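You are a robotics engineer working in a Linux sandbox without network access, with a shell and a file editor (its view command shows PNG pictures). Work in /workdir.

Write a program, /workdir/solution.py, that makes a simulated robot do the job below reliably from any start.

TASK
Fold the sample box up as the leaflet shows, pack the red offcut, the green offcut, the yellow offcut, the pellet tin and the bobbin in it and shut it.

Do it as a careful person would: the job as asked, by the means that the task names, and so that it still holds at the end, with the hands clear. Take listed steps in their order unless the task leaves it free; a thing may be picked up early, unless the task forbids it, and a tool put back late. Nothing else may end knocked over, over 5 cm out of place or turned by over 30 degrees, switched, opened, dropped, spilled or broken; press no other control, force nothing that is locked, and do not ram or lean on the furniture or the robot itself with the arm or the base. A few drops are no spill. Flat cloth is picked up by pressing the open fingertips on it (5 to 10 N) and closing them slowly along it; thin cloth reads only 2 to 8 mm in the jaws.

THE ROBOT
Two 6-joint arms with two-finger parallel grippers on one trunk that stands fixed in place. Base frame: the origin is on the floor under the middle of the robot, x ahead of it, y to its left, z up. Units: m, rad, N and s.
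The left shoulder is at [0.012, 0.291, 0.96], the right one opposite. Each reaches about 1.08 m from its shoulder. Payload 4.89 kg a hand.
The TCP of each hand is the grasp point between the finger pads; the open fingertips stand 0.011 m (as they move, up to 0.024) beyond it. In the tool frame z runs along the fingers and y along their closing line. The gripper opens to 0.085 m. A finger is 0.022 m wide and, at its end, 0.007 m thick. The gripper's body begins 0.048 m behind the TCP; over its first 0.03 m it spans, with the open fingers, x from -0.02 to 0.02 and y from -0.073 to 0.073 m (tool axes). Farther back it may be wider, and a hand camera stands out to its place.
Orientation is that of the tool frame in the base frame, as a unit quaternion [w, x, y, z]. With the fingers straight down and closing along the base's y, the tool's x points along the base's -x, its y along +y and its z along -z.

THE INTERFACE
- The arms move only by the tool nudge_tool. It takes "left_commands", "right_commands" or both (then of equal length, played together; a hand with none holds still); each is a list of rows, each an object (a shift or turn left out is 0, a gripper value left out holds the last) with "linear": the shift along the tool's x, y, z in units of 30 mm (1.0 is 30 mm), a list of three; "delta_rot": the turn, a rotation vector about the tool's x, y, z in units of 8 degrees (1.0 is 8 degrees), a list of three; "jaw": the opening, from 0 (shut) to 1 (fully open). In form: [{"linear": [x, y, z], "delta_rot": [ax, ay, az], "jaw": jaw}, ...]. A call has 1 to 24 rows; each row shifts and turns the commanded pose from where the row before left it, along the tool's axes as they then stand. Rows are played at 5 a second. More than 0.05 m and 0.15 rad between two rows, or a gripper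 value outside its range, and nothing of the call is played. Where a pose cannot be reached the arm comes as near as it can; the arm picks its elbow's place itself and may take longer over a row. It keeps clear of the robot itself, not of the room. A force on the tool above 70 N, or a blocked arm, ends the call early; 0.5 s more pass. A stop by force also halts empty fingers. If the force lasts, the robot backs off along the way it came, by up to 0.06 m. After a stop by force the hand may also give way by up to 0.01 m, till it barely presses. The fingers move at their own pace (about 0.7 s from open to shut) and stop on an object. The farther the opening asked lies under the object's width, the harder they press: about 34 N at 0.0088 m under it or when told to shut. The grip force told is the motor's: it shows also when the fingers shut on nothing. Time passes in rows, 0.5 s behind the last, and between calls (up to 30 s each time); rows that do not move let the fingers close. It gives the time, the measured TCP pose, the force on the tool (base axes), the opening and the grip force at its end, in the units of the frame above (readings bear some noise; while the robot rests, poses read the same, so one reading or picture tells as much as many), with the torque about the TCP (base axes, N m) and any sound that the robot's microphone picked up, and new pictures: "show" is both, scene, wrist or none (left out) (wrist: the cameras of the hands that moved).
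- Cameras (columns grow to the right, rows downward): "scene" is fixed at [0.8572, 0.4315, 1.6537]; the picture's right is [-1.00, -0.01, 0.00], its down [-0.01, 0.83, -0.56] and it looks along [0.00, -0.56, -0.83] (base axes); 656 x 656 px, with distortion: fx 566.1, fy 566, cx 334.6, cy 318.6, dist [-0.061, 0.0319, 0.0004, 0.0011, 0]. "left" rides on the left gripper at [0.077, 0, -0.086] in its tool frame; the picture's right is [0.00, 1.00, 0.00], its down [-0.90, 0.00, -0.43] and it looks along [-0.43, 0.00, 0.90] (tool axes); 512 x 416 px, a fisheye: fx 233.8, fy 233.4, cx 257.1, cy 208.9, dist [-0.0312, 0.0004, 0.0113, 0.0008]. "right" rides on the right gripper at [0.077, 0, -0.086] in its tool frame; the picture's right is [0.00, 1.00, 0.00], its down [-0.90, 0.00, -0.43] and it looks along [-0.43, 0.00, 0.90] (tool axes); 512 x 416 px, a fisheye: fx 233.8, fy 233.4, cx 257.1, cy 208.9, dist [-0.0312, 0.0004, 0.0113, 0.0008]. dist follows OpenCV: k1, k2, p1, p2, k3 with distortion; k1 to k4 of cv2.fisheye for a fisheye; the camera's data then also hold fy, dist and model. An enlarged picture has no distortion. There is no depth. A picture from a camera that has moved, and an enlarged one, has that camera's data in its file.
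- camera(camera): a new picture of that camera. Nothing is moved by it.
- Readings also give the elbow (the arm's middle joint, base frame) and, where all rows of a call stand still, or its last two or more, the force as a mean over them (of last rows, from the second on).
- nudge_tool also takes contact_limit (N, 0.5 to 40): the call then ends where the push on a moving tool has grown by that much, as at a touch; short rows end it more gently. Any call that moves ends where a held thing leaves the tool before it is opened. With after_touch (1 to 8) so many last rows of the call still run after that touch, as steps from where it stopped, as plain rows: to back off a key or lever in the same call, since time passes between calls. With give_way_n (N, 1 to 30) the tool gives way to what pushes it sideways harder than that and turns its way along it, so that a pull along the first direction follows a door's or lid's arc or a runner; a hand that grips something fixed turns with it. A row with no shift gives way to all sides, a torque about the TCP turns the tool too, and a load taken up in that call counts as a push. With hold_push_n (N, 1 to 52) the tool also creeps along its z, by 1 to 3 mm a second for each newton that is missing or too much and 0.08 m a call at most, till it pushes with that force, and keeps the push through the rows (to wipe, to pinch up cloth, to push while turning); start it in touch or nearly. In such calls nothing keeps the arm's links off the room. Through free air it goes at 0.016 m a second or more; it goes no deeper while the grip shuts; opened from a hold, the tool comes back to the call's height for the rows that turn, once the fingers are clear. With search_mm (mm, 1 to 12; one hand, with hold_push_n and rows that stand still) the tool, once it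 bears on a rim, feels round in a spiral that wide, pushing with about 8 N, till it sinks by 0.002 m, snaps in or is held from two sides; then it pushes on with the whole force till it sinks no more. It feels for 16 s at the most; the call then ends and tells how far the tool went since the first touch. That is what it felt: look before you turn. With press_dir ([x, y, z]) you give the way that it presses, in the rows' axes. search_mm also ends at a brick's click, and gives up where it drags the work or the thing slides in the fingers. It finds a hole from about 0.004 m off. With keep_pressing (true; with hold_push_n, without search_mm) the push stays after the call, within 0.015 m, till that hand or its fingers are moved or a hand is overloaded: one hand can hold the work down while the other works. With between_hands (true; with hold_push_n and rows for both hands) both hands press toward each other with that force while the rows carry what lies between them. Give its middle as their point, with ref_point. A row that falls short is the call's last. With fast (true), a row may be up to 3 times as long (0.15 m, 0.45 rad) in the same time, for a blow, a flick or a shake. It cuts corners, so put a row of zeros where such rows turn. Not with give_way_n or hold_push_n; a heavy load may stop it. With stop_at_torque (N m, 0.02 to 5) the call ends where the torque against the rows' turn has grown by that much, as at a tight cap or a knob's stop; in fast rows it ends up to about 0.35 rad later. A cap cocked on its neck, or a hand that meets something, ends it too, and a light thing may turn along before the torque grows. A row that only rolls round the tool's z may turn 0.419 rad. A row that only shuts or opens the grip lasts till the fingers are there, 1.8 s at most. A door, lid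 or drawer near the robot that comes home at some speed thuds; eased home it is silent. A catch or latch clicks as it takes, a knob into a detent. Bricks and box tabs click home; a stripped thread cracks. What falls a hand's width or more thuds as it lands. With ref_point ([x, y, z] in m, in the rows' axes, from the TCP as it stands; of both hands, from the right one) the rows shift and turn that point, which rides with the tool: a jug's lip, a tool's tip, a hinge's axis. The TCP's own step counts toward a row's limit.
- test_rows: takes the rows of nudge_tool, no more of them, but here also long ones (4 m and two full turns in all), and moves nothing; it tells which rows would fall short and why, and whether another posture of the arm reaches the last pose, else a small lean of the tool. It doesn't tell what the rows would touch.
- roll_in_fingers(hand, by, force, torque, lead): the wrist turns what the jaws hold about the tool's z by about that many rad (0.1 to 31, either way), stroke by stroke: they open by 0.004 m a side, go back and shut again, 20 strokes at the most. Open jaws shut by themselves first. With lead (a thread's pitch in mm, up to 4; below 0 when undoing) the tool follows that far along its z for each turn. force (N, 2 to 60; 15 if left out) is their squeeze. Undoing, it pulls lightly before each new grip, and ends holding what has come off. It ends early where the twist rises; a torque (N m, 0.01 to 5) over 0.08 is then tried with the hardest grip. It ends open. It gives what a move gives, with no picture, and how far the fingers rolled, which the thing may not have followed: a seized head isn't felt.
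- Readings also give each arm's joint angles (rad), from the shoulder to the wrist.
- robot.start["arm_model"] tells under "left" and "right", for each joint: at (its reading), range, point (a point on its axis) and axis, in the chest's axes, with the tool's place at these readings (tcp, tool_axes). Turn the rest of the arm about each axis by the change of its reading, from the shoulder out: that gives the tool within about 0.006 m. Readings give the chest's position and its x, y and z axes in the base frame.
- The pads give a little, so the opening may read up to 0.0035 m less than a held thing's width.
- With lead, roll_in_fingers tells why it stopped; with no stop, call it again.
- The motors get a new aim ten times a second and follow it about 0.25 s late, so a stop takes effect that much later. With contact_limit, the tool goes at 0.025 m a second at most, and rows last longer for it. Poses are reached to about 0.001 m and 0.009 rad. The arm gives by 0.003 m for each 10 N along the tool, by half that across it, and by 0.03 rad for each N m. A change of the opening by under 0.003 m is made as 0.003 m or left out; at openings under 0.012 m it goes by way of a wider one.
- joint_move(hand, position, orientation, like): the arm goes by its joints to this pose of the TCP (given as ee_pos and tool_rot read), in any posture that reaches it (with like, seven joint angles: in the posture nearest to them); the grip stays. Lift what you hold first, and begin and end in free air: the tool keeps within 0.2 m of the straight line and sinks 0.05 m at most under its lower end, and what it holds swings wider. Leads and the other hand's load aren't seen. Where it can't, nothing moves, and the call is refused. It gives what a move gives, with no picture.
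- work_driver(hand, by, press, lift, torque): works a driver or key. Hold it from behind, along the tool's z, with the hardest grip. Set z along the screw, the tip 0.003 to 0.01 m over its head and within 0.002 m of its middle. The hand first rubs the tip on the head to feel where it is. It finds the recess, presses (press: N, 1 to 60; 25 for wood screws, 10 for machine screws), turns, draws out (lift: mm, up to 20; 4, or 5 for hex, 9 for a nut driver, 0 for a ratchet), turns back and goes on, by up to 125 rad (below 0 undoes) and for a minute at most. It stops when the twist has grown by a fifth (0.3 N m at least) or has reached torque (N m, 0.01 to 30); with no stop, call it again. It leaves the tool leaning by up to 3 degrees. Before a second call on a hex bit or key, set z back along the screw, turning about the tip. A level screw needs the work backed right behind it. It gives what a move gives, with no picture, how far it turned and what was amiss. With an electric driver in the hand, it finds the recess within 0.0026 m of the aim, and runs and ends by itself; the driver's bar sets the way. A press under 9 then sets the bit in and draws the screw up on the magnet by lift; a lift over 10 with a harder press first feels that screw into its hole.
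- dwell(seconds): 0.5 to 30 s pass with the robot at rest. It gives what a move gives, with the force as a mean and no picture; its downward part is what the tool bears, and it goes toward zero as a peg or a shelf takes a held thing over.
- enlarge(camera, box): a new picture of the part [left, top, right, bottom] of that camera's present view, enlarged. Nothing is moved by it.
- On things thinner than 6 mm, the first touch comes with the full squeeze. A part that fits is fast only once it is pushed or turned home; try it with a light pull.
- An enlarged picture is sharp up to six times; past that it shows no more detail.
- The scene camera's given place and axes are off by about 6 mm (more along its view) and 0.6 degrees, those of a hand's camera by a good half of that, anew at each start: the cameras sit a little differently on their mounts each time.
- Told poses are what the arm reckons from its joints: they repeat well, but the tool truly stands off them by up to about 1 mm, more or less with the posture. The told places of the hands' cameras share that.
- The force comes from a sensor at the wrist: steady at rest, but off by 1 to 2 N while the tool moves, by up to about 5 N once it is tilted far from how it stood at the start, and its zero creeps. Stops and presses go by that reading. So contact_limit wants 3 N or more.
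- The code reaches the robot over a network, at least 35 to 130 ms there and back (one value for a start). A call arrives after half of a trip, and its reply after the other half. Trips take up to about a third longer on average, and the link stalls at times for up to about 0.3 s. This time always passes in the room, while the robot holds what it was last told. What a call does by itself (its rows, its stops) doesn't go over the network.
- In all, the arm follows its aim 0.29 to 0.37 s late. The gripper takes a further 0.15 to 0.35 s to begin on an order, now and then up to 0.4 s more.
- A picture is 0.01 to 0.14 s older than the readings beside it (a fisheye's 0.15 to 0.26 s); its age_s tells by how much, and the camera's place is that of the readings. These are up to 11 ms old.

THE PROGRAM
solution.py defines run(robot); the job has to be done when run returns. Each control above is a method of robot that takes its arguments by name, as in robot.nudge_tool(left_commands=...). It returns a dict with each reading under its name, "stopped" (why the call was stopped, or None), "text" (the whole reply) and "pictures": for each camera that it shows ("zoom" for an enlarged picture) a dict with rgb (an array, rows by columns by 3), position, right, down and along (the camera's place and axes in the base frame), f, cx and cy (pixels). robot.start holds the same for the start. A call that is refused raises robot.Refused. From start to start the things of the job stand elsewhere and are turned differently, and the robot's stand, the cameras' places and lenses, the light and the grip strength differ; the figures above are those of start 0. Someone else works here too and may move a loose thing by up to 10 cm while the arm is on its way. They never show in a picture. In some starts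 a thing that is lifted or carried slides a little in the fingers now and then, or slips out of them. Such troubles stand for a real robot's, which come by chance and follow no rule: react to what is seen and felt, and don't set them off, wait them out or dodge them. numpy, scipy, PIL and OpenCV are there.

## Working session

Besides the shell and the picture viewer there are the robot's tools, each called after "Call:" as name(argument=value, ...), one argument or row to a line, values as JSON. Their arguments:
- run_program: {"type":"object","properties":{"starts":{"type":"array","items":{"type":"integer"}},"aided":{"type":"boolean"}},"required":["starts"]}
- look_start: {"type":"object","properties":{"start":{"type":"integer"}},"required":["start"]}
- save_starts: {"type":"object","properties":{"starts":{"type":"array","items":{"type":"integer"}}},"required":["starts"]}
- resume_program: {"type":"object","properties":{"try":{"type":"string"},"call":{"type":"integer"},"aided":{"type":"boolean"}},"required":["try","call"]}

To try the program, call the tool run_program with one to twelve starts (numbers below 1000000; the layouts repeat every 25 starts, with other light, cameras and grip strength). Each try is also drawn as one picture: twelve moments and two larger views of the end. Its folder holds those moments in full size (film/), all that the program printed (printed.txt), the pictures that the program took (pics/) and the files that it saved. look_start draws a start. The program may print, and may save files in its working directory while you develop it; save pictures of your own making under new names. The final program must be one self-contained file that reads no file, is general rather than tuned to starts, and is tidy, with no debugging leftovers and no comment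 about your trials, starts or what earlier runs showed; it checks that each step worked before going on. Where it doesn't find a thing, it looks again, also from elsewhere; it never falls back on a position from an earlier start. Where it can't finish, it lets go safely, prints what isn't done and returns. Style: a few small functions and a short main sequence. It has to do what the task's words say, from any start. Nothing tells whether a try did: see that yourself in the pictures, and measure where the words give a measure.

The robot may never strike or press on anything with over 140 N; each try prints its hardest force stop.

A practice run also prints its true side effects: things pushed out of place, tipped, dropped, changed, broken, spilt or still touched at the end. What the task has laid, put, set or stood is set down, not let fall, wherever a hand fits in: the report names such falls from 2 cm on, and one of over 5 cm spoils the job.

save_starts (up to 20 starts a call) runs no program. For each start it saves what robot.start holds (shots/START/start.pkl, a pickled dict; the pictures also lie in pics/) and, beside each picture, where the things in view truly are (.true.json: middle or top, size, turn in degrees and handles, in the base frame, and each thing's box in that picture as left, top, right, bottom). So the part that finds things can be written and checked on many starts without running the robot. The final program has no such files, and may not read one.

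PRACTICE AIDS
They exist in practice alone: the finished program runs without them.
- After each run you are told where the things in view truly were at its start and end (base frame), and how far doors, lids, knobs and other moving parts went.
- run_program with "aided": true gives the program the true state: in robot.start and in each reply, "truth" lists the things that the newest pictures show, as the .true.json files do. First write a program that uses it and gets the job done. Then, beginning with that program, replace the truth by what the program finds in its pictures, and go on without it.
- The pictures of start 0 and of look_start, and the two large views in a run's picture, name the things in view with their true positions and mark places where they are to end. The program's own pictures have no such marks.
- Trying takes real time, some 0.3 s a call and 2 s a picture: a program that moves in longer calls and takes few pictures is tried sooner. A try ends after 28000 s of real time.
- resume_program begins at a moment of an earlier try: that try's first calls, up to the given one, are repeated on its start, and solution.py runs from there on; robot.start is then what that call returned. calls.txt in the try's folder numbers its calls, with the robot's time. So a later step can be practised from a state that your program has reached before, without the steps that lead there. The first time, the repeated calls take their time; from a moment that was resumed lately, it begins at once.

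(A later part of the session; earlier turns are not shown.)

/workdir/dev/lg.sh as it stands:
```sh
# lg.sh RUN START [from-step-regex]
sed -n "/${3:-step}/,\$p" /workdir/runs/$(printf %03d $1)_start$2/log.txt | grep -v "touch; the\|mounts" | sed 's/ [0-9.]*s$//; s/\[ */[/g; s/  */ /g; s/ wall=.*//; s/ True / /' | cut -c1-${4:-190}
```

```bash
cd /workdir && ls && wc -l src/*.py && ls dev && sh dev/lg.sh 93 17 "step 20" | head -120
```

```text
dev
pics
runs
shots
solution.py
src
start0
  169 src/a_geometry.py
  292 src/b_vision.py
  174 src/c_hand.py
  258 src/d_job.py
  273 src/e_fold.py
  236 src/f_pack.py
   68 src/g_shut.py
   15 src/h_main.py
 1485 total
build.py
e1.py
e10.py
e11.py
e12.py
e13.py
e14.py
e15.py
e16.py
e17.py
e18.py
e2.py
e3.py
e4.py
e5.py
e6.py
e7.py
e8.py
e9.py
ed.py
evalfit.py
harness.py
ik.py
keep
lg.sh
lib0.py
mock.py
moves.py
sheet.py
showmask.py
step.sh
t1.py
t2.py
t3.py
trace.py
tum.py
tum2.py
tum3.py
tum4.py
vt.py
x1.py
x2.py
x3.py
x4.py
x90.py
x91.py
== step 20 packing the pellet tin call 326 t=732
 [327] look r [707.7 100.7 0.4] err [0.1 -0.9 -0.5] mis 0.000 (138, 0.87) bw=34 flap=48/58
 red offcut 1.00 [682.2 144.5 743.2] 1 err [-0.8 0.5] 0
 green offcut 1.00 [683.3 108.5 743.2] 0 err [-0.7 -0.5] 0
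 yellow offcut 0.95 [684.1 64. 743.2] 0 err [0.1 -1. ] 0
 grasp right head 0 lean 0 roll 0 open 64 depth 4.0
 pellet tin 0.87 [836.3 -99.6 740.2] 0 err [1.3 0.4] 
 grasp right head 0 lean 0 roll 0 open 64 depth 4.0
DROP pellet tin 45 -85 -> (array([45.6, -99. , 21.8]), 90)
packing the pellet tin: practice drop
 [341] look r [708. 101.1 0.5] err [-0.2 -0.5 -0.3] mis 0.000 (132, 0.89) bw=34 flap=48/58
 red offcut 1.00 [682.5 144.8 743.2] 1 err [-0.5 0.8] 0
 green offcut 0.99 [683.4 108.9 743.2] 0 err [-0.6 -0.1] 0
 yellow offcut 0.95 [684.3 64.4 743.2] 0 err [0.3 -0.6] 0
 pellet tin 0.00 None 0
 [343] upset pellet tin [44.8 -99.7 0. ] 90 True; [-23.4 37.4 0. ] 3 True; true [45.1 -99.5 21.8] 90 1.0
 pellet tin 0.00 None 0
 [345] upset pellet tin [43.8 -99.2 0. ] 91 True; [-25.8 1.9 0. ] 180 True; [-23.4 34.4 0. ] 3 True; true [45.1 -99.5 21.8] 90 1.0
 pellet tin 0.00 None 0
 [351] upset pellet tin [49.3 -112.8 0. ] 81 False; [-23. 17.4 0. ] 0 False; [-60.9 28.3 0. ] 126 True; true [49. -112.6 14.8] 180 -73.0
 pellet tin 0.63 [649.7 130.8 740.2] 0 err [-108.3 141.8] 
 pellet tin 0.00 None 0
 [356] upset pellet tin [47.2 -112.3 3. ] 166 False; true [49. -112.6 14.8] 180 -73.0
 pellet tin 0.47 [651.6 132. 740.2] 0 err [-106.4 143. ] 
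 [359] upset pellet tin [49.7 -113.3 0. ] 160 False; [-23.4 34.9 0. ] 1 True; [-64.1 66.8 0. ] 125 True; true [49. -112.6 14.8] 180 -73.0
 grasp right head 271 lean 0 roll 0 open 64 depth 4.0
 pellet tin 0.95 [758.1 -10.5 740.2] 0 err [0.1 0.5] 
 grasp right head 271 lean 0 roll 0 open 64 depth 4.0
DROP pellet tin 45 -70 -> (array([67.5, -53.7, 23.8]), 90)
packing the pellet tin: practice drop
 [374] look r [708.5 99.7 0.4] err [0.3 -1.9 -0.4] mis 0.000 (131, 0.85) bw=34 flap=47/58
 red offcut 1.00 [683.1 143.5 743.2] 1 err [0.1 -0.5] 0
 green offcut 1.00 [684.2 107.6 743.2] 0 err [0.2 -1.4] 0
 yellow offcut 0.99 [684.3 63.2 743.2] 1 err [0.3 -1.8] -0
 pellet tin 0.00 None 0
 [376] upset pellet tin [70.4 -52.5 3. ] 89 True; [-22.4 38.8 3. ] 4 True; true [67.1 -52.2 23.8] 90 0.0
 pellet tin 0.00 None 0
 [378] upset pellet tin [68.4 -53.4 3. ] 89 True; true [67.1 -52.2 23.8] 90 0.0
 pellet tin 0.87 [775.6 82.7 743.2] 0 err [-0.4 -0.3] 
 grasp left head 0 lean 0 roll 0 open 54 depth 4.0
 pellet tin 0.91 [776.1 83.5 743.2] 0 err [0.1 0.5] 
 grasp left head 0 lean 0 roll 0 open 54 depth 4.0
DROP pellet tin 45 -75 -> (array([64.2, -45.2, 23.8]), 90)
packing the pellet tin: practice drop
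 [400] look r [708.3 100.5 0.7] err [-0.1 -1.1 -0.3] mis 0.000 (131, 0.85) bw=34 flap=47/58
 red offcut 0.99 [682.7 144. 743.2] 2 err [-0.3 0. ] 1
 green offcut 1.00 [683.6 108.4 743.2] 0 err [-0.4 -0.6] 0
 yellow offcut 0.99 [682.9 64.1 743.2] 1 err [-0.1 -0.9] 0
 pellet tin 0.00 None 0
 [402] upset pellet tin [68. -46.5 3. ] 80 True; [-27. 37.1 3. ] 4 True; true [64.1 -46.3 23.8] 90 -9.0
 pellet tin 0.00 None 0
 [404] upset pellet tin [67.5 -46. 3. ] 81 True; true [64.1 -46.3 23.8] 90 -9.0
 pellet tin 0.00 None 0
 [411] upset pellet tin [66.6 -51.9 3. ] 80 True; true [64.1 -49.3 24.8] 90 -9.0
 pellet tin 0.00 None 0
 [414] upset pellet tin [66.6 -48.5 3. ] 81 True; [-25.8 37.2 3. ] 2 True; true [64.1 -49.3 24.8] 90 -9.0
 pellet tin 0.00 None 0
 [421] upset pellet tin [66.1 -53.9 3. ] 78 True; true [64.1 -51.3 24.8] 90 -9.0
 pellet tin 0.00 None 0
 [424] upset pellet tin [65.2 -51.9 3. ] 81 True; [-21.3 36.2 3. ] 3 True; true [64.1 -51.3 24.8] 90 -9.0
 pellet tin 0.00 None 0
 [431] upset pellet tin [69. -20.9 3. ] 138 False; true [67.5 -20.3 17.8] 180 6.0
 grasp left head 1 lean 0 roll 0 open 54 depth 4.0
 pellet tin 1.00 [776.4 81.2 743.2] 0 err [0.4 0.2] 
 grasp left head 1 lean 0 roll 0 open 54 depth 4.0
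 [444] look r [708.2 100.9 0.6] err [-0.2 -0.7 -0.4] mis 0.000 (127, 0.82) bw=34 flap=47/58
 red offcut 1.00 [682.6 144.6 743.2] 2 err [-0.4 0.6] 1
 green offcut 1.00 [683.6 108.7 743.2] 1 err [-0.4 -0.3] 1
 yellow offcut 1.00 [683. 64.6 743.2] 1 err [-0. -0.4] 0
 pellet tin 1.00 [761. 70.2 743.2] 0 err [1. 0.2] 
== step 21 packing the bobbin call 444 t=968
 [444] look r [708.2 100.9 0.6] err [-0.2 -0.7 -0.4] mis 0.000 (126, 0.82) bw=34 flap=47/58
 red offcut 0.99 [682.6 144.6 743.2] 2 err [-0.4 0.6] 1
 green offcut 1.00 [683.6 108.7 743.2] 1 err [-0.4 -0.3] 1
 yellow offcut 1.00 [683. 64.6 743.2] 1 err [-0. -0.4] 0
 pellet tin 1.00 [761. 70.2 743.2] 0 err [1. 0.2] 
 grasp right head 1 lean 0 roll 0 open 66 depth 4.0
 bobbin 0.93 [771.7 -151.5 740.2] 0 err [-2.3 0.5] 
 grasp right head 1 lean 0 roll 0 open 66 depth 4.0
DROP bobbin -20 -102 -> (array([-19.7, -228.7, 14.8]), 180)
packing the bobbin: practice drop
 [458] look r [708.3 101. 0.7] err [-0.1 -0.6 -0.3] mis 0.000 (135, 0.89) bw=34 flap=47/58
 red offcut 0.99 [682.7 144.9 743.2] 2 err [-0.3 0.9] 1
 green offcut 1.00 [683.8 109. 743.2] 0 err [-0.2 -0. ] 0
 yellow offcut 1.00 [683. 64.7 743.2] 1 err [-0. -0.3] -0
 pellet tin 0.99 [761.2 70.3 743.2] 0 err [1.2 0.3] 
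 bobbin 0.97 [691.2 -126.9 740.2] 0 err [0.2 1.1] 
 bobbin 1.00 [691. -128.7 740.2] 0 err [-0. -0.7] 
 grasp right head 1 lean 0 roll 0 open 66 depth 4.0
 bobbin 0.95 [688.6 -128.3 740.2] 0 err [-2.4 -0.3] 
 grasp right head 1 lean 0 roll 0 open 66 depth 4.0
 [470] >> heard: thud
DROP bobbin 45 -96 -> (array([47.4, -187.6, 14.8]), 0)
packing the bobbin: practice drop
 [476] look r [708.1 101.2 0.7] err [-0.3 -0.4 -0.3] mis 0.000 (134, 0.86) bw=34 flap=48/58
 red offcut 1.00 [682.5 144.7 743.2] 2 err [-0.5 -0.3] 1
 green offcut 1.00 [683.4 108.9 743.2] 0 err [-0.6 -0.1] 0
 yellow offcut 1.00 [682.9 64.7 743.2] 1 err [-0.1 -0.3] 0
 pellet tin 0.99 [760.7 70.3 743.2] 0 err [0.7 0.3] 
 bobbin 0.93 [759.4 -84.6 740.2] 0 err [1.4 1.4] 
 bobbin 0.95 [758.5 -86.4 740.2] 0 err [0.5 -0.4] 
 grasp right head 1 lean 0 roll 0 open 66 depth 4.0
 bobbin 0.92 [757.6 -85.8 740.2] 0 err [-0.4 0.2] 
 grasp right head 1 lean 0 roll 0 open 66 depth 4.0
DROP bobbin 100 0 -> (array([159.9, 0.8, 14.8]), 180)
packing the bobbin: practice drop
 [494] look r [707.3 101. 0.5] err [-0.4 -0.9 -0.2] mis 0.001 (127, 0.84) bw=34 flap=48/58
 red offcut 1.00 [682. 144.5 743.2] 1 err [-1. -0.5] 0
 green offcut 1.00 [683.1 108.7 743.2] 0 err [0.1 -0.3] 0
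 yellow offcut 1.00 [682.2 64.4 743.2] 1 err [0.2 -1.6] 0
 pellet tin 1.00 [760.3 70. 743.2] 0 err [0.3 -0. ] 
 bobbin 1.00 [865.8 104.8 740.2] 0 err [-2.2 0.8] 
 bobbin 1.00 [867.5 104.2 740.2] 0 err [-0.5 0.2] 
 grasp left head 1 lean 0 roll 0 open 66 depth 4.0
 bobbin 0.97 [866.5 104.2 740.2] 0 err [-1.5 0.2] 
 grasp left head 1 lean 0 roll 0 open 66 depth 4.0
 [512] look r [707.5 101.2 0.6] err [-0.2 -0.6 -0.2] mis 0.000 (132, 0.85) bw=34 flap=47/58
 red offcut 1.00 [682.5 144.6 743.2] 1 err [-0.5 -0.4] 0
 green offcut 1.00 [683.4 109. 743.2] 0 err [0.4 0. ] 0
 yellow offcut 1.00 [682.6 64.7 743.2] 1 err [0.6 -1.3] 0
```

```bash
cd /workdir && cat src/a_geometry.py src/b_vision.py
```

```text
"""Fold the sample box, pack the five things in it and shut it.

Lengths are in mm and angles in degrees. The box frame lies in the middle of the box's floor, on the
table: X points away from the robot, Y toward the lid, Z up.
"""
import re
from contextlib import suppress
from itertools import product

import cv2
import numpy as np
from scipy.optimize import least_squares
from scipy.spatial.transform import Rotation

X, Y, Z = np.eye(3)
OPEN = 85.0          # widest opening of the jaws
CARD = 3.0           # thickness of the card
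REACH = 888.0        # radius round an arm's first axis within which it works with upright fingers
NEAR, FAR = -1, 1    # signs of X
FRONT, BACK = -1, 1  # signs of Y


class Trouble(Exception):
    """A move did not go as planned; the step may be tried again."""


class Unfinished(Exception):
    """A step cannot be done."""


# ---------------------------------------------------------------- geometry

def vec(*values):
    return np.array(values, float)


def unit(v):
    return v / np.linalg.norm(v)


def cos_sin(angle):
    return vec(np.cos(np.radians(angle)), np.sin(np.radians(angle)))


def turn(axis, angle):
    return cv2.Rodrigues(unit(axis) * np.radians(angle))[0]


def turn_between(a, b):
    """Rotation vector (rad, in the axes of a) that takes orientation a to b."""
    return Rotation.from_matrix(a.T @ b).as_rotvec()


def upright(camera_side):
    """Tool orientation with the fingers straight down and the camera on the given side."""
    return np.column_stack([camera_side, np.cross(-Z, camera_side), -Z])


def tip_length(width):
    """How far the fingertips stand beyond the TCP at this opening."""
    return np.sqrt(57.1 ** 2 - (width / 2 - 5.9) ** 2) - 32.8


def along_outline(corners, spacing):
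    """Evenly spaced points on a counter-clockwise polygon, and the outward normal at each."""
    points, normals = [], []
    for a, b in zip(corners, np.roll(corners, -1, axis=0)):
        count = int(np.ceil(np.linalg.norm(b - a) / spacing))
        points += [a + (b - a) * i / count for i in range(count)]
        normals += [np.cross(unit(b - a), Z)] * count
    return np.array(points), np.array(normals)


# ---------------------------------------------------------------- the box

class Panel:
    """One panel of the flat blank: it hangs on its parent by a crease and lies along 'out' from it.

    The floor's angle is how far the box is rocked up on its back edge."""

    def __init__(self, parent, crease, out, corners):
        self.parent, self.out = parent, out
        self.hinge, self.axis = out * crease + Z * CARD / 2, np.cross(out, Z)
        corners = np.array([(x, y, CARD / 2) for x, y in corners])
        if np.cross(corners, np.roll(corners, -1, axis=0)).sum(0)[2] < 0:
            corners = corners[::-1]
        self.rim, self.normals = along_outline(corners, 7)
        self.middles = (self.rim + np.roll(self.rim, -1, axis=0)) / 2


def mirrored(half):
    return half + [(-x, y) for x, y in reversed(half)]


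def side(sx):
    return f"{'near' if sx == NEAR else 'far'} side"


def ear(sx, sy):
    return f"{'near' if sx == NEAR else 'far'} {'front' if sy == FRONT else 'back'} ear"


def wing(sx):
    return f"{'near' if sx == NEAR else 'far'} wing"


def blank_panels():
    panels = {
        'floor': Panel(None, -81.5, -Y, mirrored([(91.5, -81.5), (91.5, 81.5)])),
        'front wall': Panel('floor', 81.5, -Y, mirrored([(93, -81.5), (93, -130.4)])),
        'wall top': Panel('front wall', 130.4, -Y, mirrored([(93, -130.4), (93, -137.5)])),
        'inner wall': Panel('wall top', 137.5, -Y, mirrored(
            [(89, -137.5), (86, -185), (67, -185), (67, -188), (34, -188), (34, -185)])),
        'back wall': Panel('floor', 81.5, Y, mirrored([(92.5, 81.5), (92.5, 130.5)])),
        'lid': Panel('back wall', 130.5, Y, mirrored([(88.5, 130.5), (88.5, 283.5)])),
        'flap': Panel('lid', 283.5, Y, mirrored([(84, 283.5), (82.5, 286), (71.5, 324)]))}
    wing_corners = [(86.8, 136.5), (89, 136.5), (102, 143), (113, 155), (121.5, 169), (128.3, 183), (128.3, 261.5),
                    (89.5, 279), (86.8, 279)]
    for sx in (NEAR, FAR):
        def placed(corners, sy=1):
            return [(sx * x, sy * y) for x, y in corners]
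        panels[side(sx)] = Panel('floor', 91.3, sx * X, placed([(91.3, -79.5), (140.8, -79.5), (140.8, 79.5), (91.3, 79.5)]))
        for sy, corner, end in ((FRONT, 118.5, 139), (BACK, 115, 134.5)):
            corners = [(94.5, 78), (139, 78), (139, corner), (128.5, end), (94.5, end)]
            panels[ear(sx, sy)] = Panel(side(sx), 78, sy * Y, placed(corners, sy))
        panels[wing(sx)] = Panel('lid', 86.8, sx * X, placed(wing_corners))
    return panels


PANELS = blank_panels()


class Box:
    """Where the box lies (x, y, yaw, on a table of some height) and how far each crease is folded."""

    def __init__(self, pose, table, angles=None):
        self.pose, self.table = vec(*pose), table
        self.angles = dict(angles or dict.fromkeys(PANELS, 0.0))
        self.axes, self.origin = turn(Z, self.pose[2]), vec(*self.pose[:2], table)

    def changed(self, pose=None, angles=()):
        return Box(self.pose if pose is None else pose, self.table, {**self.angles, **dict(angles)})

    def to_base(self, points):
        return np.asarray(points, float) @ self.axes.T + self.origin

    def to_local(self, points):
        return (points - self.origin) @ self.axes

    def frames(self):
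        """For each panel, the rotation and shift that take it from the flat blank to the base frame."""
        frames = {None: (self.axes, self.origin)}
        for name, panel in PANELS.items():
            axes, shift = frames[panel.parent]
            fold = turn(panel.axis, self.angles[name])
            frames[name] = axes @ fold, shift + axes @ (panel.hinge - fold @ panel.hinge)
        return frames

    def rim(self):
        """Points along the edges of all panels, in the base frame."""
        frames = self.frames()
        return np.vstack([panel.rim @ frames[name][0].T + frames[name][1] for name, panel in PANELS.items()])

    def aim(self, tip, axes, width=0.0, across=0.0):
        """Waypoint that puts the point 'across' from the middle of the fingertips at 'tip' (box frame)."""
        axes = self.axes @ axes
        return self.to_base(tip) - axes @ vec(0, across, tip_length(width)), axes, width


# ---------------------------------------------------------------- seeing

# Colours as (log red/green, log blue/green), counted from the colour of the table.
HUES = {'table': (0, 0), 'card': (0.32, -0.39), 'grey': (0.2, -0.14), 'red': (1.0, -0.17),
        'green': (-0.38, -0.47), 'yellow': (0.32, -1.05), 'blue': (-0.2, 0.45)}


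# The part of a hand camera's picture that neither its own fingers nor what they hold can cover.
OFF_HAND = np.ones((416, 512), np.float32)
for sign in (-1, 1):
    cv2.fillPoly(OFF_HAND, [np.array([(257 + sign * u, v) for u, v in (
        (0, 195), (45, 205), (70, 228), (100, 228), (135, 275), (215, 280), (260, 420), (0, 420))])], 0)


class View:
    """A hand camera's picture, with the camera's pose and a mask for each colour."""

    def __init__(self, picture, mount, tint, table):
        self.picture, self.mount = picture, mount
        self.told_axes = np.column_stack([picture[key] for key in ('right', 'down', 'along')])
        rgb = picture['rgb'].astype(np.float32) + 4
        smooth = cv2.GaussianBlur(rgb, (0, 0), 0.6)
        hue = np.log(smooth[..., ::2] / smooth[..., 1:2])
        self.tint = self.table_tint(hue, table) if tint is None else tint
        nearest = np.argmin([((hue - self.tint - h) ** 2).sum(-1) for h in HUES.values()], axis=0)
        lit = smooth.max(-1) > 42
        self.mask = {name: ((nearest == i) & lit).astype(np.float32) for i, name in enumerate(HUES)}
        self.mask['white'] = self.mask['grey'] * (smooth[..., 1] > 0.75 * np.percentile(smooth[..., 1][lit], 75))
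        self.mask['pink'] = self.pink(hue - self.tint, lit)
        self.mask['spool'] = np.maximum(self.mask['blue'], hue[..., 0] - self.tint[0] > 0.6)
        self.ground = self.mask['table'] + self.mask['grey'] * OFF_HAND
        self.warmth = (rgb[..., 0] / np.exp(self.tint[0]) - rgb[..., 2] / np.exp(self.tint[1])).astype(np.float32)

    def table_tint(self, hue, table):
        """The table's colour in this camera: the commonest one that has the card's colour beside it."""
        ground = np.dstack([*np.meshgrid(np.arange(650, 1000, 4), np.arange(-500, 400, 4)), np.full((225, 88), table)])
        pixels = self.project(ground)
        bright = self.sample(self.picture['rgb'][..., 1], pixels) > 70
        counts, edges, _ = np.histogram2d(*self.sample(hue, pixels)[bright].T, bins=200, range=[(-1, 1)] * 2)
        counts = cv2.GaussianBlur(counts, (0, 0), 2)
        card = np.roll(counts, [-round(100 * h) for h in HUES['card']], axis=(0, 1))
        return edges[list(np.unravel_index(np.argmax(counts * (card + 0.01)), counts.shape))] + 0.005

    def pink(self, hue, lit):
        """Whatever is reddish, except the copper wire next to the bobbin's blue."""
        reddish = (hue @ (1, 0.8) > 0.23) & (hue[..., 0] > 0.3) & lit
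        bobbin = cv2.dilate(cv2.erode(self.mask['blue'], np.ones((2, 2))), np.ones((10, 10))) > 0
        patches = cv2.connectedComponents((reddish | bobbin).astype(np.uint8))[1]
        return (reddish & ~np.isin(patches, patches[bobbin])).astype(np.float32)

    def camera(self):
        """Position and axes of the camera, corrected by the error of its mount (mm, degrees)."""
        return (1000 * np.asarray(self.picture['position']) + self.told_axes @ self.mount[:3],
                self.told_axes @ cv2.Rodrigues(np.radians(self.mount[3:]))[0])

    def project(self, points):
        position, axes = self.camera()
        q, lens = (points - position) @ axes, self.picture
        radius = np.hypot(q[..., 0], q[..., 1]) + 1e-9
        angle = np.minimum(np.arctan2(radius, q[..., 2]), 1.5)
        scale = angle * np.polyval([*lens['dist'][::-1], 1], angle ** 2) / radius
        return np.stack([lens['cx'] + lens['f'] * scale * q[..., 0], lens['cy'] + lens['fy'] * scale * q[..., 1]], -1)

    @staticmethod
    def sample(image, pixels):
        return cv2.remap(image, pixels.astype(np.float32), None, cv2.INTER_LINEAR)

    def from_above(self, colour, grid, height):
        """The mask of a colour, as it falls on a level plane."""
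        return self.sample(self.mask[colour], self.project(grid.points(height)))

    def silhouette(self, box):
        mask = np.zeros(self.warmth.shape, np.uint8)
        frames = box.frames()
        for name, panel in PANELS.items():
            axes, shift = frames[name]
            for depth in (-CARD / 2, 0, CARD / 2):
                outline = self.project((panel.rim + depth * Z) @ axes.T + shift)
                cv2.fillPoly(mask, [np.round(outline * 16).astype(np.int32)], 1, shift=4)
        return mask

    def agreement(self, box):
        """Card pixels that the box's silhouette covers, less the background pixels that it covers."""
        return float((self.silhouette(box) * (self.mask['card'] - self.mask['table'] - self.mask['grey'] / 2)).sum())

    def misfit(self, box):
        """Table seen well inside the box's silhouette and card seen well outside it, per card seen inside."""
        covered = self.silhouette(box)
        inside, near, around = (change(covered, np.ones((size, size))) for change, size in (
            (cv2.erode, 5), (cv2.dilate, 5), (cv2.dilate, 41)))
        card = self.mask['card']
        return ((self.mask['table'] * inside * OFF_HAND).sum() + (card * (around - near)).sum()) / ((card * covered).sum() + 1)

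    def edge_matches(self, box, reach):
        """For each panel: points of its silhouette edges, the nearby card-to-table edge pixels, and their normals."""
        covered, frames, position = self.silhouette(box), box.frames(), self.camera()[0]
        steps = np.arange(-reach - 4, reach + 4.1, 0.5)
        matches = []
        for name, panel in PANELS.items():
            axes, shift = frames[name]
            sight = (position - shift) @ axes - panel.middles
            edge_on = np.sign((sight * panel.normals).sum(1))
            flat = panel.middles - np.outer(edge_on * np.sign(sight[:, 2]), Z * CARD / 2)
            pixels, ahead, inward = (self.project(p @ axes.T + shift) for p in (
                flat, flat + np.cross(Z, panel.normals), panel.middles - panel.normals * CARD / 2))
            normals = (ahead - pixels)[:, ::-1] * (1, -1)
            normals *= (np.sign(((pixels - inward) * normals).sum(1)) / np.linalg.norm(normals, axis=1))[:, None]
            lines = pixels[:, None] + steps[:, None] * normals[:, None]
            free = ~self.sample(covered, lines)[:, (steps > 2) & (steps < 5.5)].any(1)
            card, ground, warmth = (self.sample(m, lines) for m in (self.mask['card'], self.ground, self.warmth))
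            edge = (card[:, :-16] + card[:, 3:-13] > 1.5) & (ground[:, 13:-3] + ground[:, 16:] > 1.5)
            drop = np.where(edge, warmth[:, 6:-10] - warmth[:, 10:-6], 0)
            found = free & (drop.max(1) > 4)
            if found.any():
                weight = np.maximum(drop - 0.5 * drop.max(1, keepdims=True), 0)[found]
                offset = weight @ steps[8:-8] / weight.sum(1)
                matches.append((name, flat[found], pixels[found] + offset[:, None] * normals[found], normals[found]))
        return matches


class Grid:
    """A level raster round a centre; its rows run along x, its columns along y."""

    def __init__(self, centre, half, cell):
        self.cell = cell
        self.x, self.y = (c + np.arange(-h, h + cell / 2, cell) for c, h in zip(centre, half))

    def points(self, height):
        x, y = np.meshgrid(self.x, self.y, indexing='ij')
        return np.dstack([x, y, np.full_like(x, height)])

    def index(self, points):
        return (points[..., :2] - (self.x[0], self.y[0])) / self.cell

    def lookup(self, image, points):
        row, column = np.moveaxis(np.round(self.index(points)).astype(int), -1, 0)
        return image[np.clip(row, 0, len(self.x) - 1), np.clip(column, 0, len(self.y) - 1)]

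    def peak(self, score):
        row, column = np.unravel_index(np.argmax(score), score.shape)
        return score[row, column], vec(self.x[row], self.y[column])


SEEN = 0.5   # the score from which a thing counts as seen
BENCH = Grid((860, 0), (380, 760), 4)


def search_box(view, box, yaws):
    """Coarse pose of the box: its outline from this viewpoint is tried all over the bench."""
    card, table = (view.from_above(colour, BENCH, box.table) for colour in ('card', 'table'))
    position, window, best = view.camera()[0], Grid((0, 0), (400, 400), BENCH.cell), (-np.inf, None)
    for yaw in yaws:
        turned = box.changed((*box.pose[:2], yaw))
        template, frames = np.zeros((len(window.x), len(window.y)), np.float32), turned.frames()
        for name, panel in PANELS.items():
            ray = panel.rim @ frames[name][0].T + frames[name][1] - position
            shadow = position + ray * (box.table - position[2]) / np.minimum(ray[:, 2:], -20)
            cv2.fillPoly(template, [np.round(window.index(shadow - box.origin)[:, ::-1]).astype(np.int32)], 1)
        score, place = BENCH.peak(cv2.filter2D(card - table, -1, template, borderType=cv2.BORDER_CONSTANT))
        best = max(best, (score, (*place, yaw)), key=lambda b: b[0])
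    return box.changed(best[1])


def scan_angles(view, box, names):
    """The box with these creases folded as far as best agrees with the picture."""
    def merit(angles):
        return view.agreement(box.changed(angles=zip(names, angles))) - 0.3 * abs(believed - angles).sum()

    believed = vec(*[box.angles[name] for name in names])
    best = max([believed, *product(range(0, 111, 6 * len(names)), repeat=len(names))], key=merit)
    for step in (6, 3, 6, 3, 6, 3, 3, 1.5):
        best = max(best + step * vec(*product((0, -1, 1), repeat=len(names))), key=merit)
    return box.changed(angles=zip(names, best))


def fit_box(views, box, slack, mounts=()):
    """Fit the pose, the creases named in slack (with their spread) and the given camera mounts to the card's edges.

    Returns the box, the number of edge points that lie on its outline, and their share of those found."""
    names, believed = list(slack), box
    start = np.r_[box.pose, [box.angles[n] for n in names], np.zeros(6 * len(mounts))]
    spread = np.r_[30, 30, 10, [slack[n] for n in names], [4, 4, 4, 0.4, 0.4, 0.4] * len(mounts)]

    def unpack(values):
        for mount, value in zip(mounts, values[3 + len(names):].reshape(-1, 6)):
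            mount[:] = value
        return believed.changed(values[:3], zip(names, values[3:]))

    def misses(values, matches):
        frames = unpack(values).frames()
        return np.concatenate([
            ((view.project(np.vstack([p @ frames[n][0].T + frames[n][1] for n, p, _, _ in found]))
              - np.vstack([m[2] for m in found])) * np.vstack([m[3] for m in found])).sum(1)
            for view, found in zip(views, matches) if found] + [np.zeros(0)])

    values = start
    for reach in (14, 8, 4, 3):
        matches = [view.edge_matches(unpack(values), reach) for view in views]
        soft = reach / 6
        values = least_squares(lambda v: np.r_[soft * np.arctan(misses(v, matches) / soft), (v - start) / spread],
                               values, x_scale=spread, max_nfev=12).x
    close = abs(misses(values, matches)) < 1.2
    return unpack(values), close.sum(), close.sum() / max(len(close), 1)


class Thing:
    """Something to be packed, and its place in the box. An offcut lies; the others stand, unless a fall has upset them."""

    def __init__(self, name, colour, width, height, slot, underside=None):
        self.name, self.width, self.height, self.slot = name, width, height, vec(*slot, CARD)
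        self.colour, self.top, self.underside = colour, colour, underside or colour
        self.lying = 'offcut' in name
        self.foot, self.yaw, self.packed, self.upset = None, 0.0, False, False

    def spine(self):
        """Points on the ground that the thing reaches half its width beyond."""
        return self.foot + np.outer(np.linspace(-42, 42, 5) * self.lying, turn(Z, self.yaw) @ X)

    def looks(self, offsets, yaw):
        """Its marks as seen from above: lists of (colour, region, weight), each of which sums to about 1 on it."""
        along, across = np.moveaxis(offsets[..., :2] @ turn(Z, yaw)[:2, :2], -1, 0)
        if self.lying:
            body = (abs(across) < 11) & (abs(along) < 49)
            label = body & (abs(along) < 17)
            return [[(self.colour, body & (along > 21), 1)], [(self.colour, body & (along < -21), 1)],
                    [('white', label, 1), (self.colour, label, -1)]]
        radius = np.hypot(along, across)
        ring = abs(radius - self.width / 2 - 6) < 4
        if self.colour == 'pink':
            return [[('pink', radius < 15, 1.5), ('red', radius < 5, -1.5), ('pink', ring, -4)]]
        if self.colour == 'grey':
            return [[('grey', radius < 20, 1), ('card', radius < 20, -1), ('table', radius < 20, -1), ('grey', ring, -2)]]
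        return [[('blue', radius < 22, 1), ('blue', ring, -1)]]


def things_to_pack():
    return [Thing('red offcut', 'red', 24, 24, (-25, 42)), Thing('green offcut', 'green', 24, 24, (-25, 3)),
            Thing('yellow offcut', 'yellow', 24, 24, (-25, -36)), Thing('pellet tin', 'pink', 44, 30, (52, -31), 'grey'),
            Thing('bobbin', 'blue', 46, 30, (52, 32))]


def find_thing(view, thing, grid, ground):
    """How well the thing shows in the picture (about 0.5 to 1 if it does), its foot and its yaw."""
    level = ground + (thing.height / 2 if thing.lying else thing.height)
    maps = {colour: view.from_above(colour, grid, level) for colour in {thing.colour, 'white', 'red', 'card', 'table'}}
    window, best = Grid((0, 0), (60, 60), grid.cell).points(0), (0, None, 0)

    def share(colour, region):
        return cv2.filter2D(maps[colour], -1, region / region.sum(dtype=np.float32), borderType=cv2.BORDER_CONSTANT)

    for yaw in range(-90, 90, 6) if thing.lying else (0,):
        marks = [sum(weight * share(colour, region) for colour, region, weight in mark) for mark in thing.looks(window, yaw)]
        score, place = grid.peak(0.7 * np.min(marks, axis=0) + 0.3 * np.mean(marks, axis=0))
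        best = max(best, (score, place, yaw), key=lambda b: b[0])
    score, place, yaw = best
    if score < 0.1:
        return 0, None, 0
    fine = Grid(place, (66, 66), 1)
    colour, points = view.from_above(thing.colour, fine, level), fine.points(level)
    for _ in range(2):
        spots = [colour * cv2.dilate(mark[0][1].astype(np.uint8), np.ones((11, 11))) + 1e-9
                 for mark in thing.looks(points[..., :2] - place, yaw)[:2]]
        middles = [np.average(points, axis=(0, 1), weights=np.dstack([spot] * 3))[:2] for spot in spots]
        place = np.mean(middles, axis=0)
        yaw = np.degrees(np.arctan2(*(middles[0] - middles[-1])[::-1]))
    if thing.lying:
        # The upper side of a cylinder, which is the one seen, seems shifted along it away from the camera.
        axis, sight = cos_sin(yaw), vec(*place, level) - view.camera()[0]
        place = place - axis * 9.4 * (sight[:2] @ axis) / np.hypot(sight[2], sight[:2] @ cos_sin(yaw + 90))
    return score, vec(*place, ground), yaw


def streak_yaw(view, top):
    """Direction of the streaks of light on a shiny cylinder, which run along its axis."""
    pixels = view.project(Grid(top[:2], (10, 10), 1).points(top[2]))
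    along_x, along_y = np.gradient(view.sample(view.picture['rgb'][..., 1].astype(np.float32), pixels))
    return np.degrees(np.angle(((along_x + 1j * along_y) ** 2).sum())) / 2 + 90


def upset_patches(view, thing, ground):
    """Foot and yaw of each patch that may be the fallen tin or bobbin, and whether that lies on its side.

    Only from straight above does one that lies look narrower than one that stands."""
    grid, shiny = Grid(thing.foot[:2], (250, 250), 1), thing.underside == 'grey'
    body = (view.from_above('grey' if shiny else 'spool', grid, ground + thing.height) > 0.5).astype(np.uint8)
    for change, size in ((cv2.MORPH_CLOSE, 5), (cv2.MORPH_OPEN, 27)):
        body = cv2.morphologyEx(body, change, cv2.getStructuringElement(cv2.MORPH_ELLIPSE, (size, size)))
    for outline in cv2.findContours(body, cv2.RETR_EXTERNAL, cv2.CHAIN_APPROX_NONE)[0]:
        middle, size, angle = cv2.minAreaRect(grid.points(0)[outline[:, 0, 1], outline[:, 0, 0], :2].astype(np.float32))
        if max(size) < 75:
            yaw = streak_yaw(view, vec(*middle, ground + 40)) if shiny else angle + 90 * (size[0] > size[1])
            yield vec(*middle, ground), yaw, min(size) < 37
```

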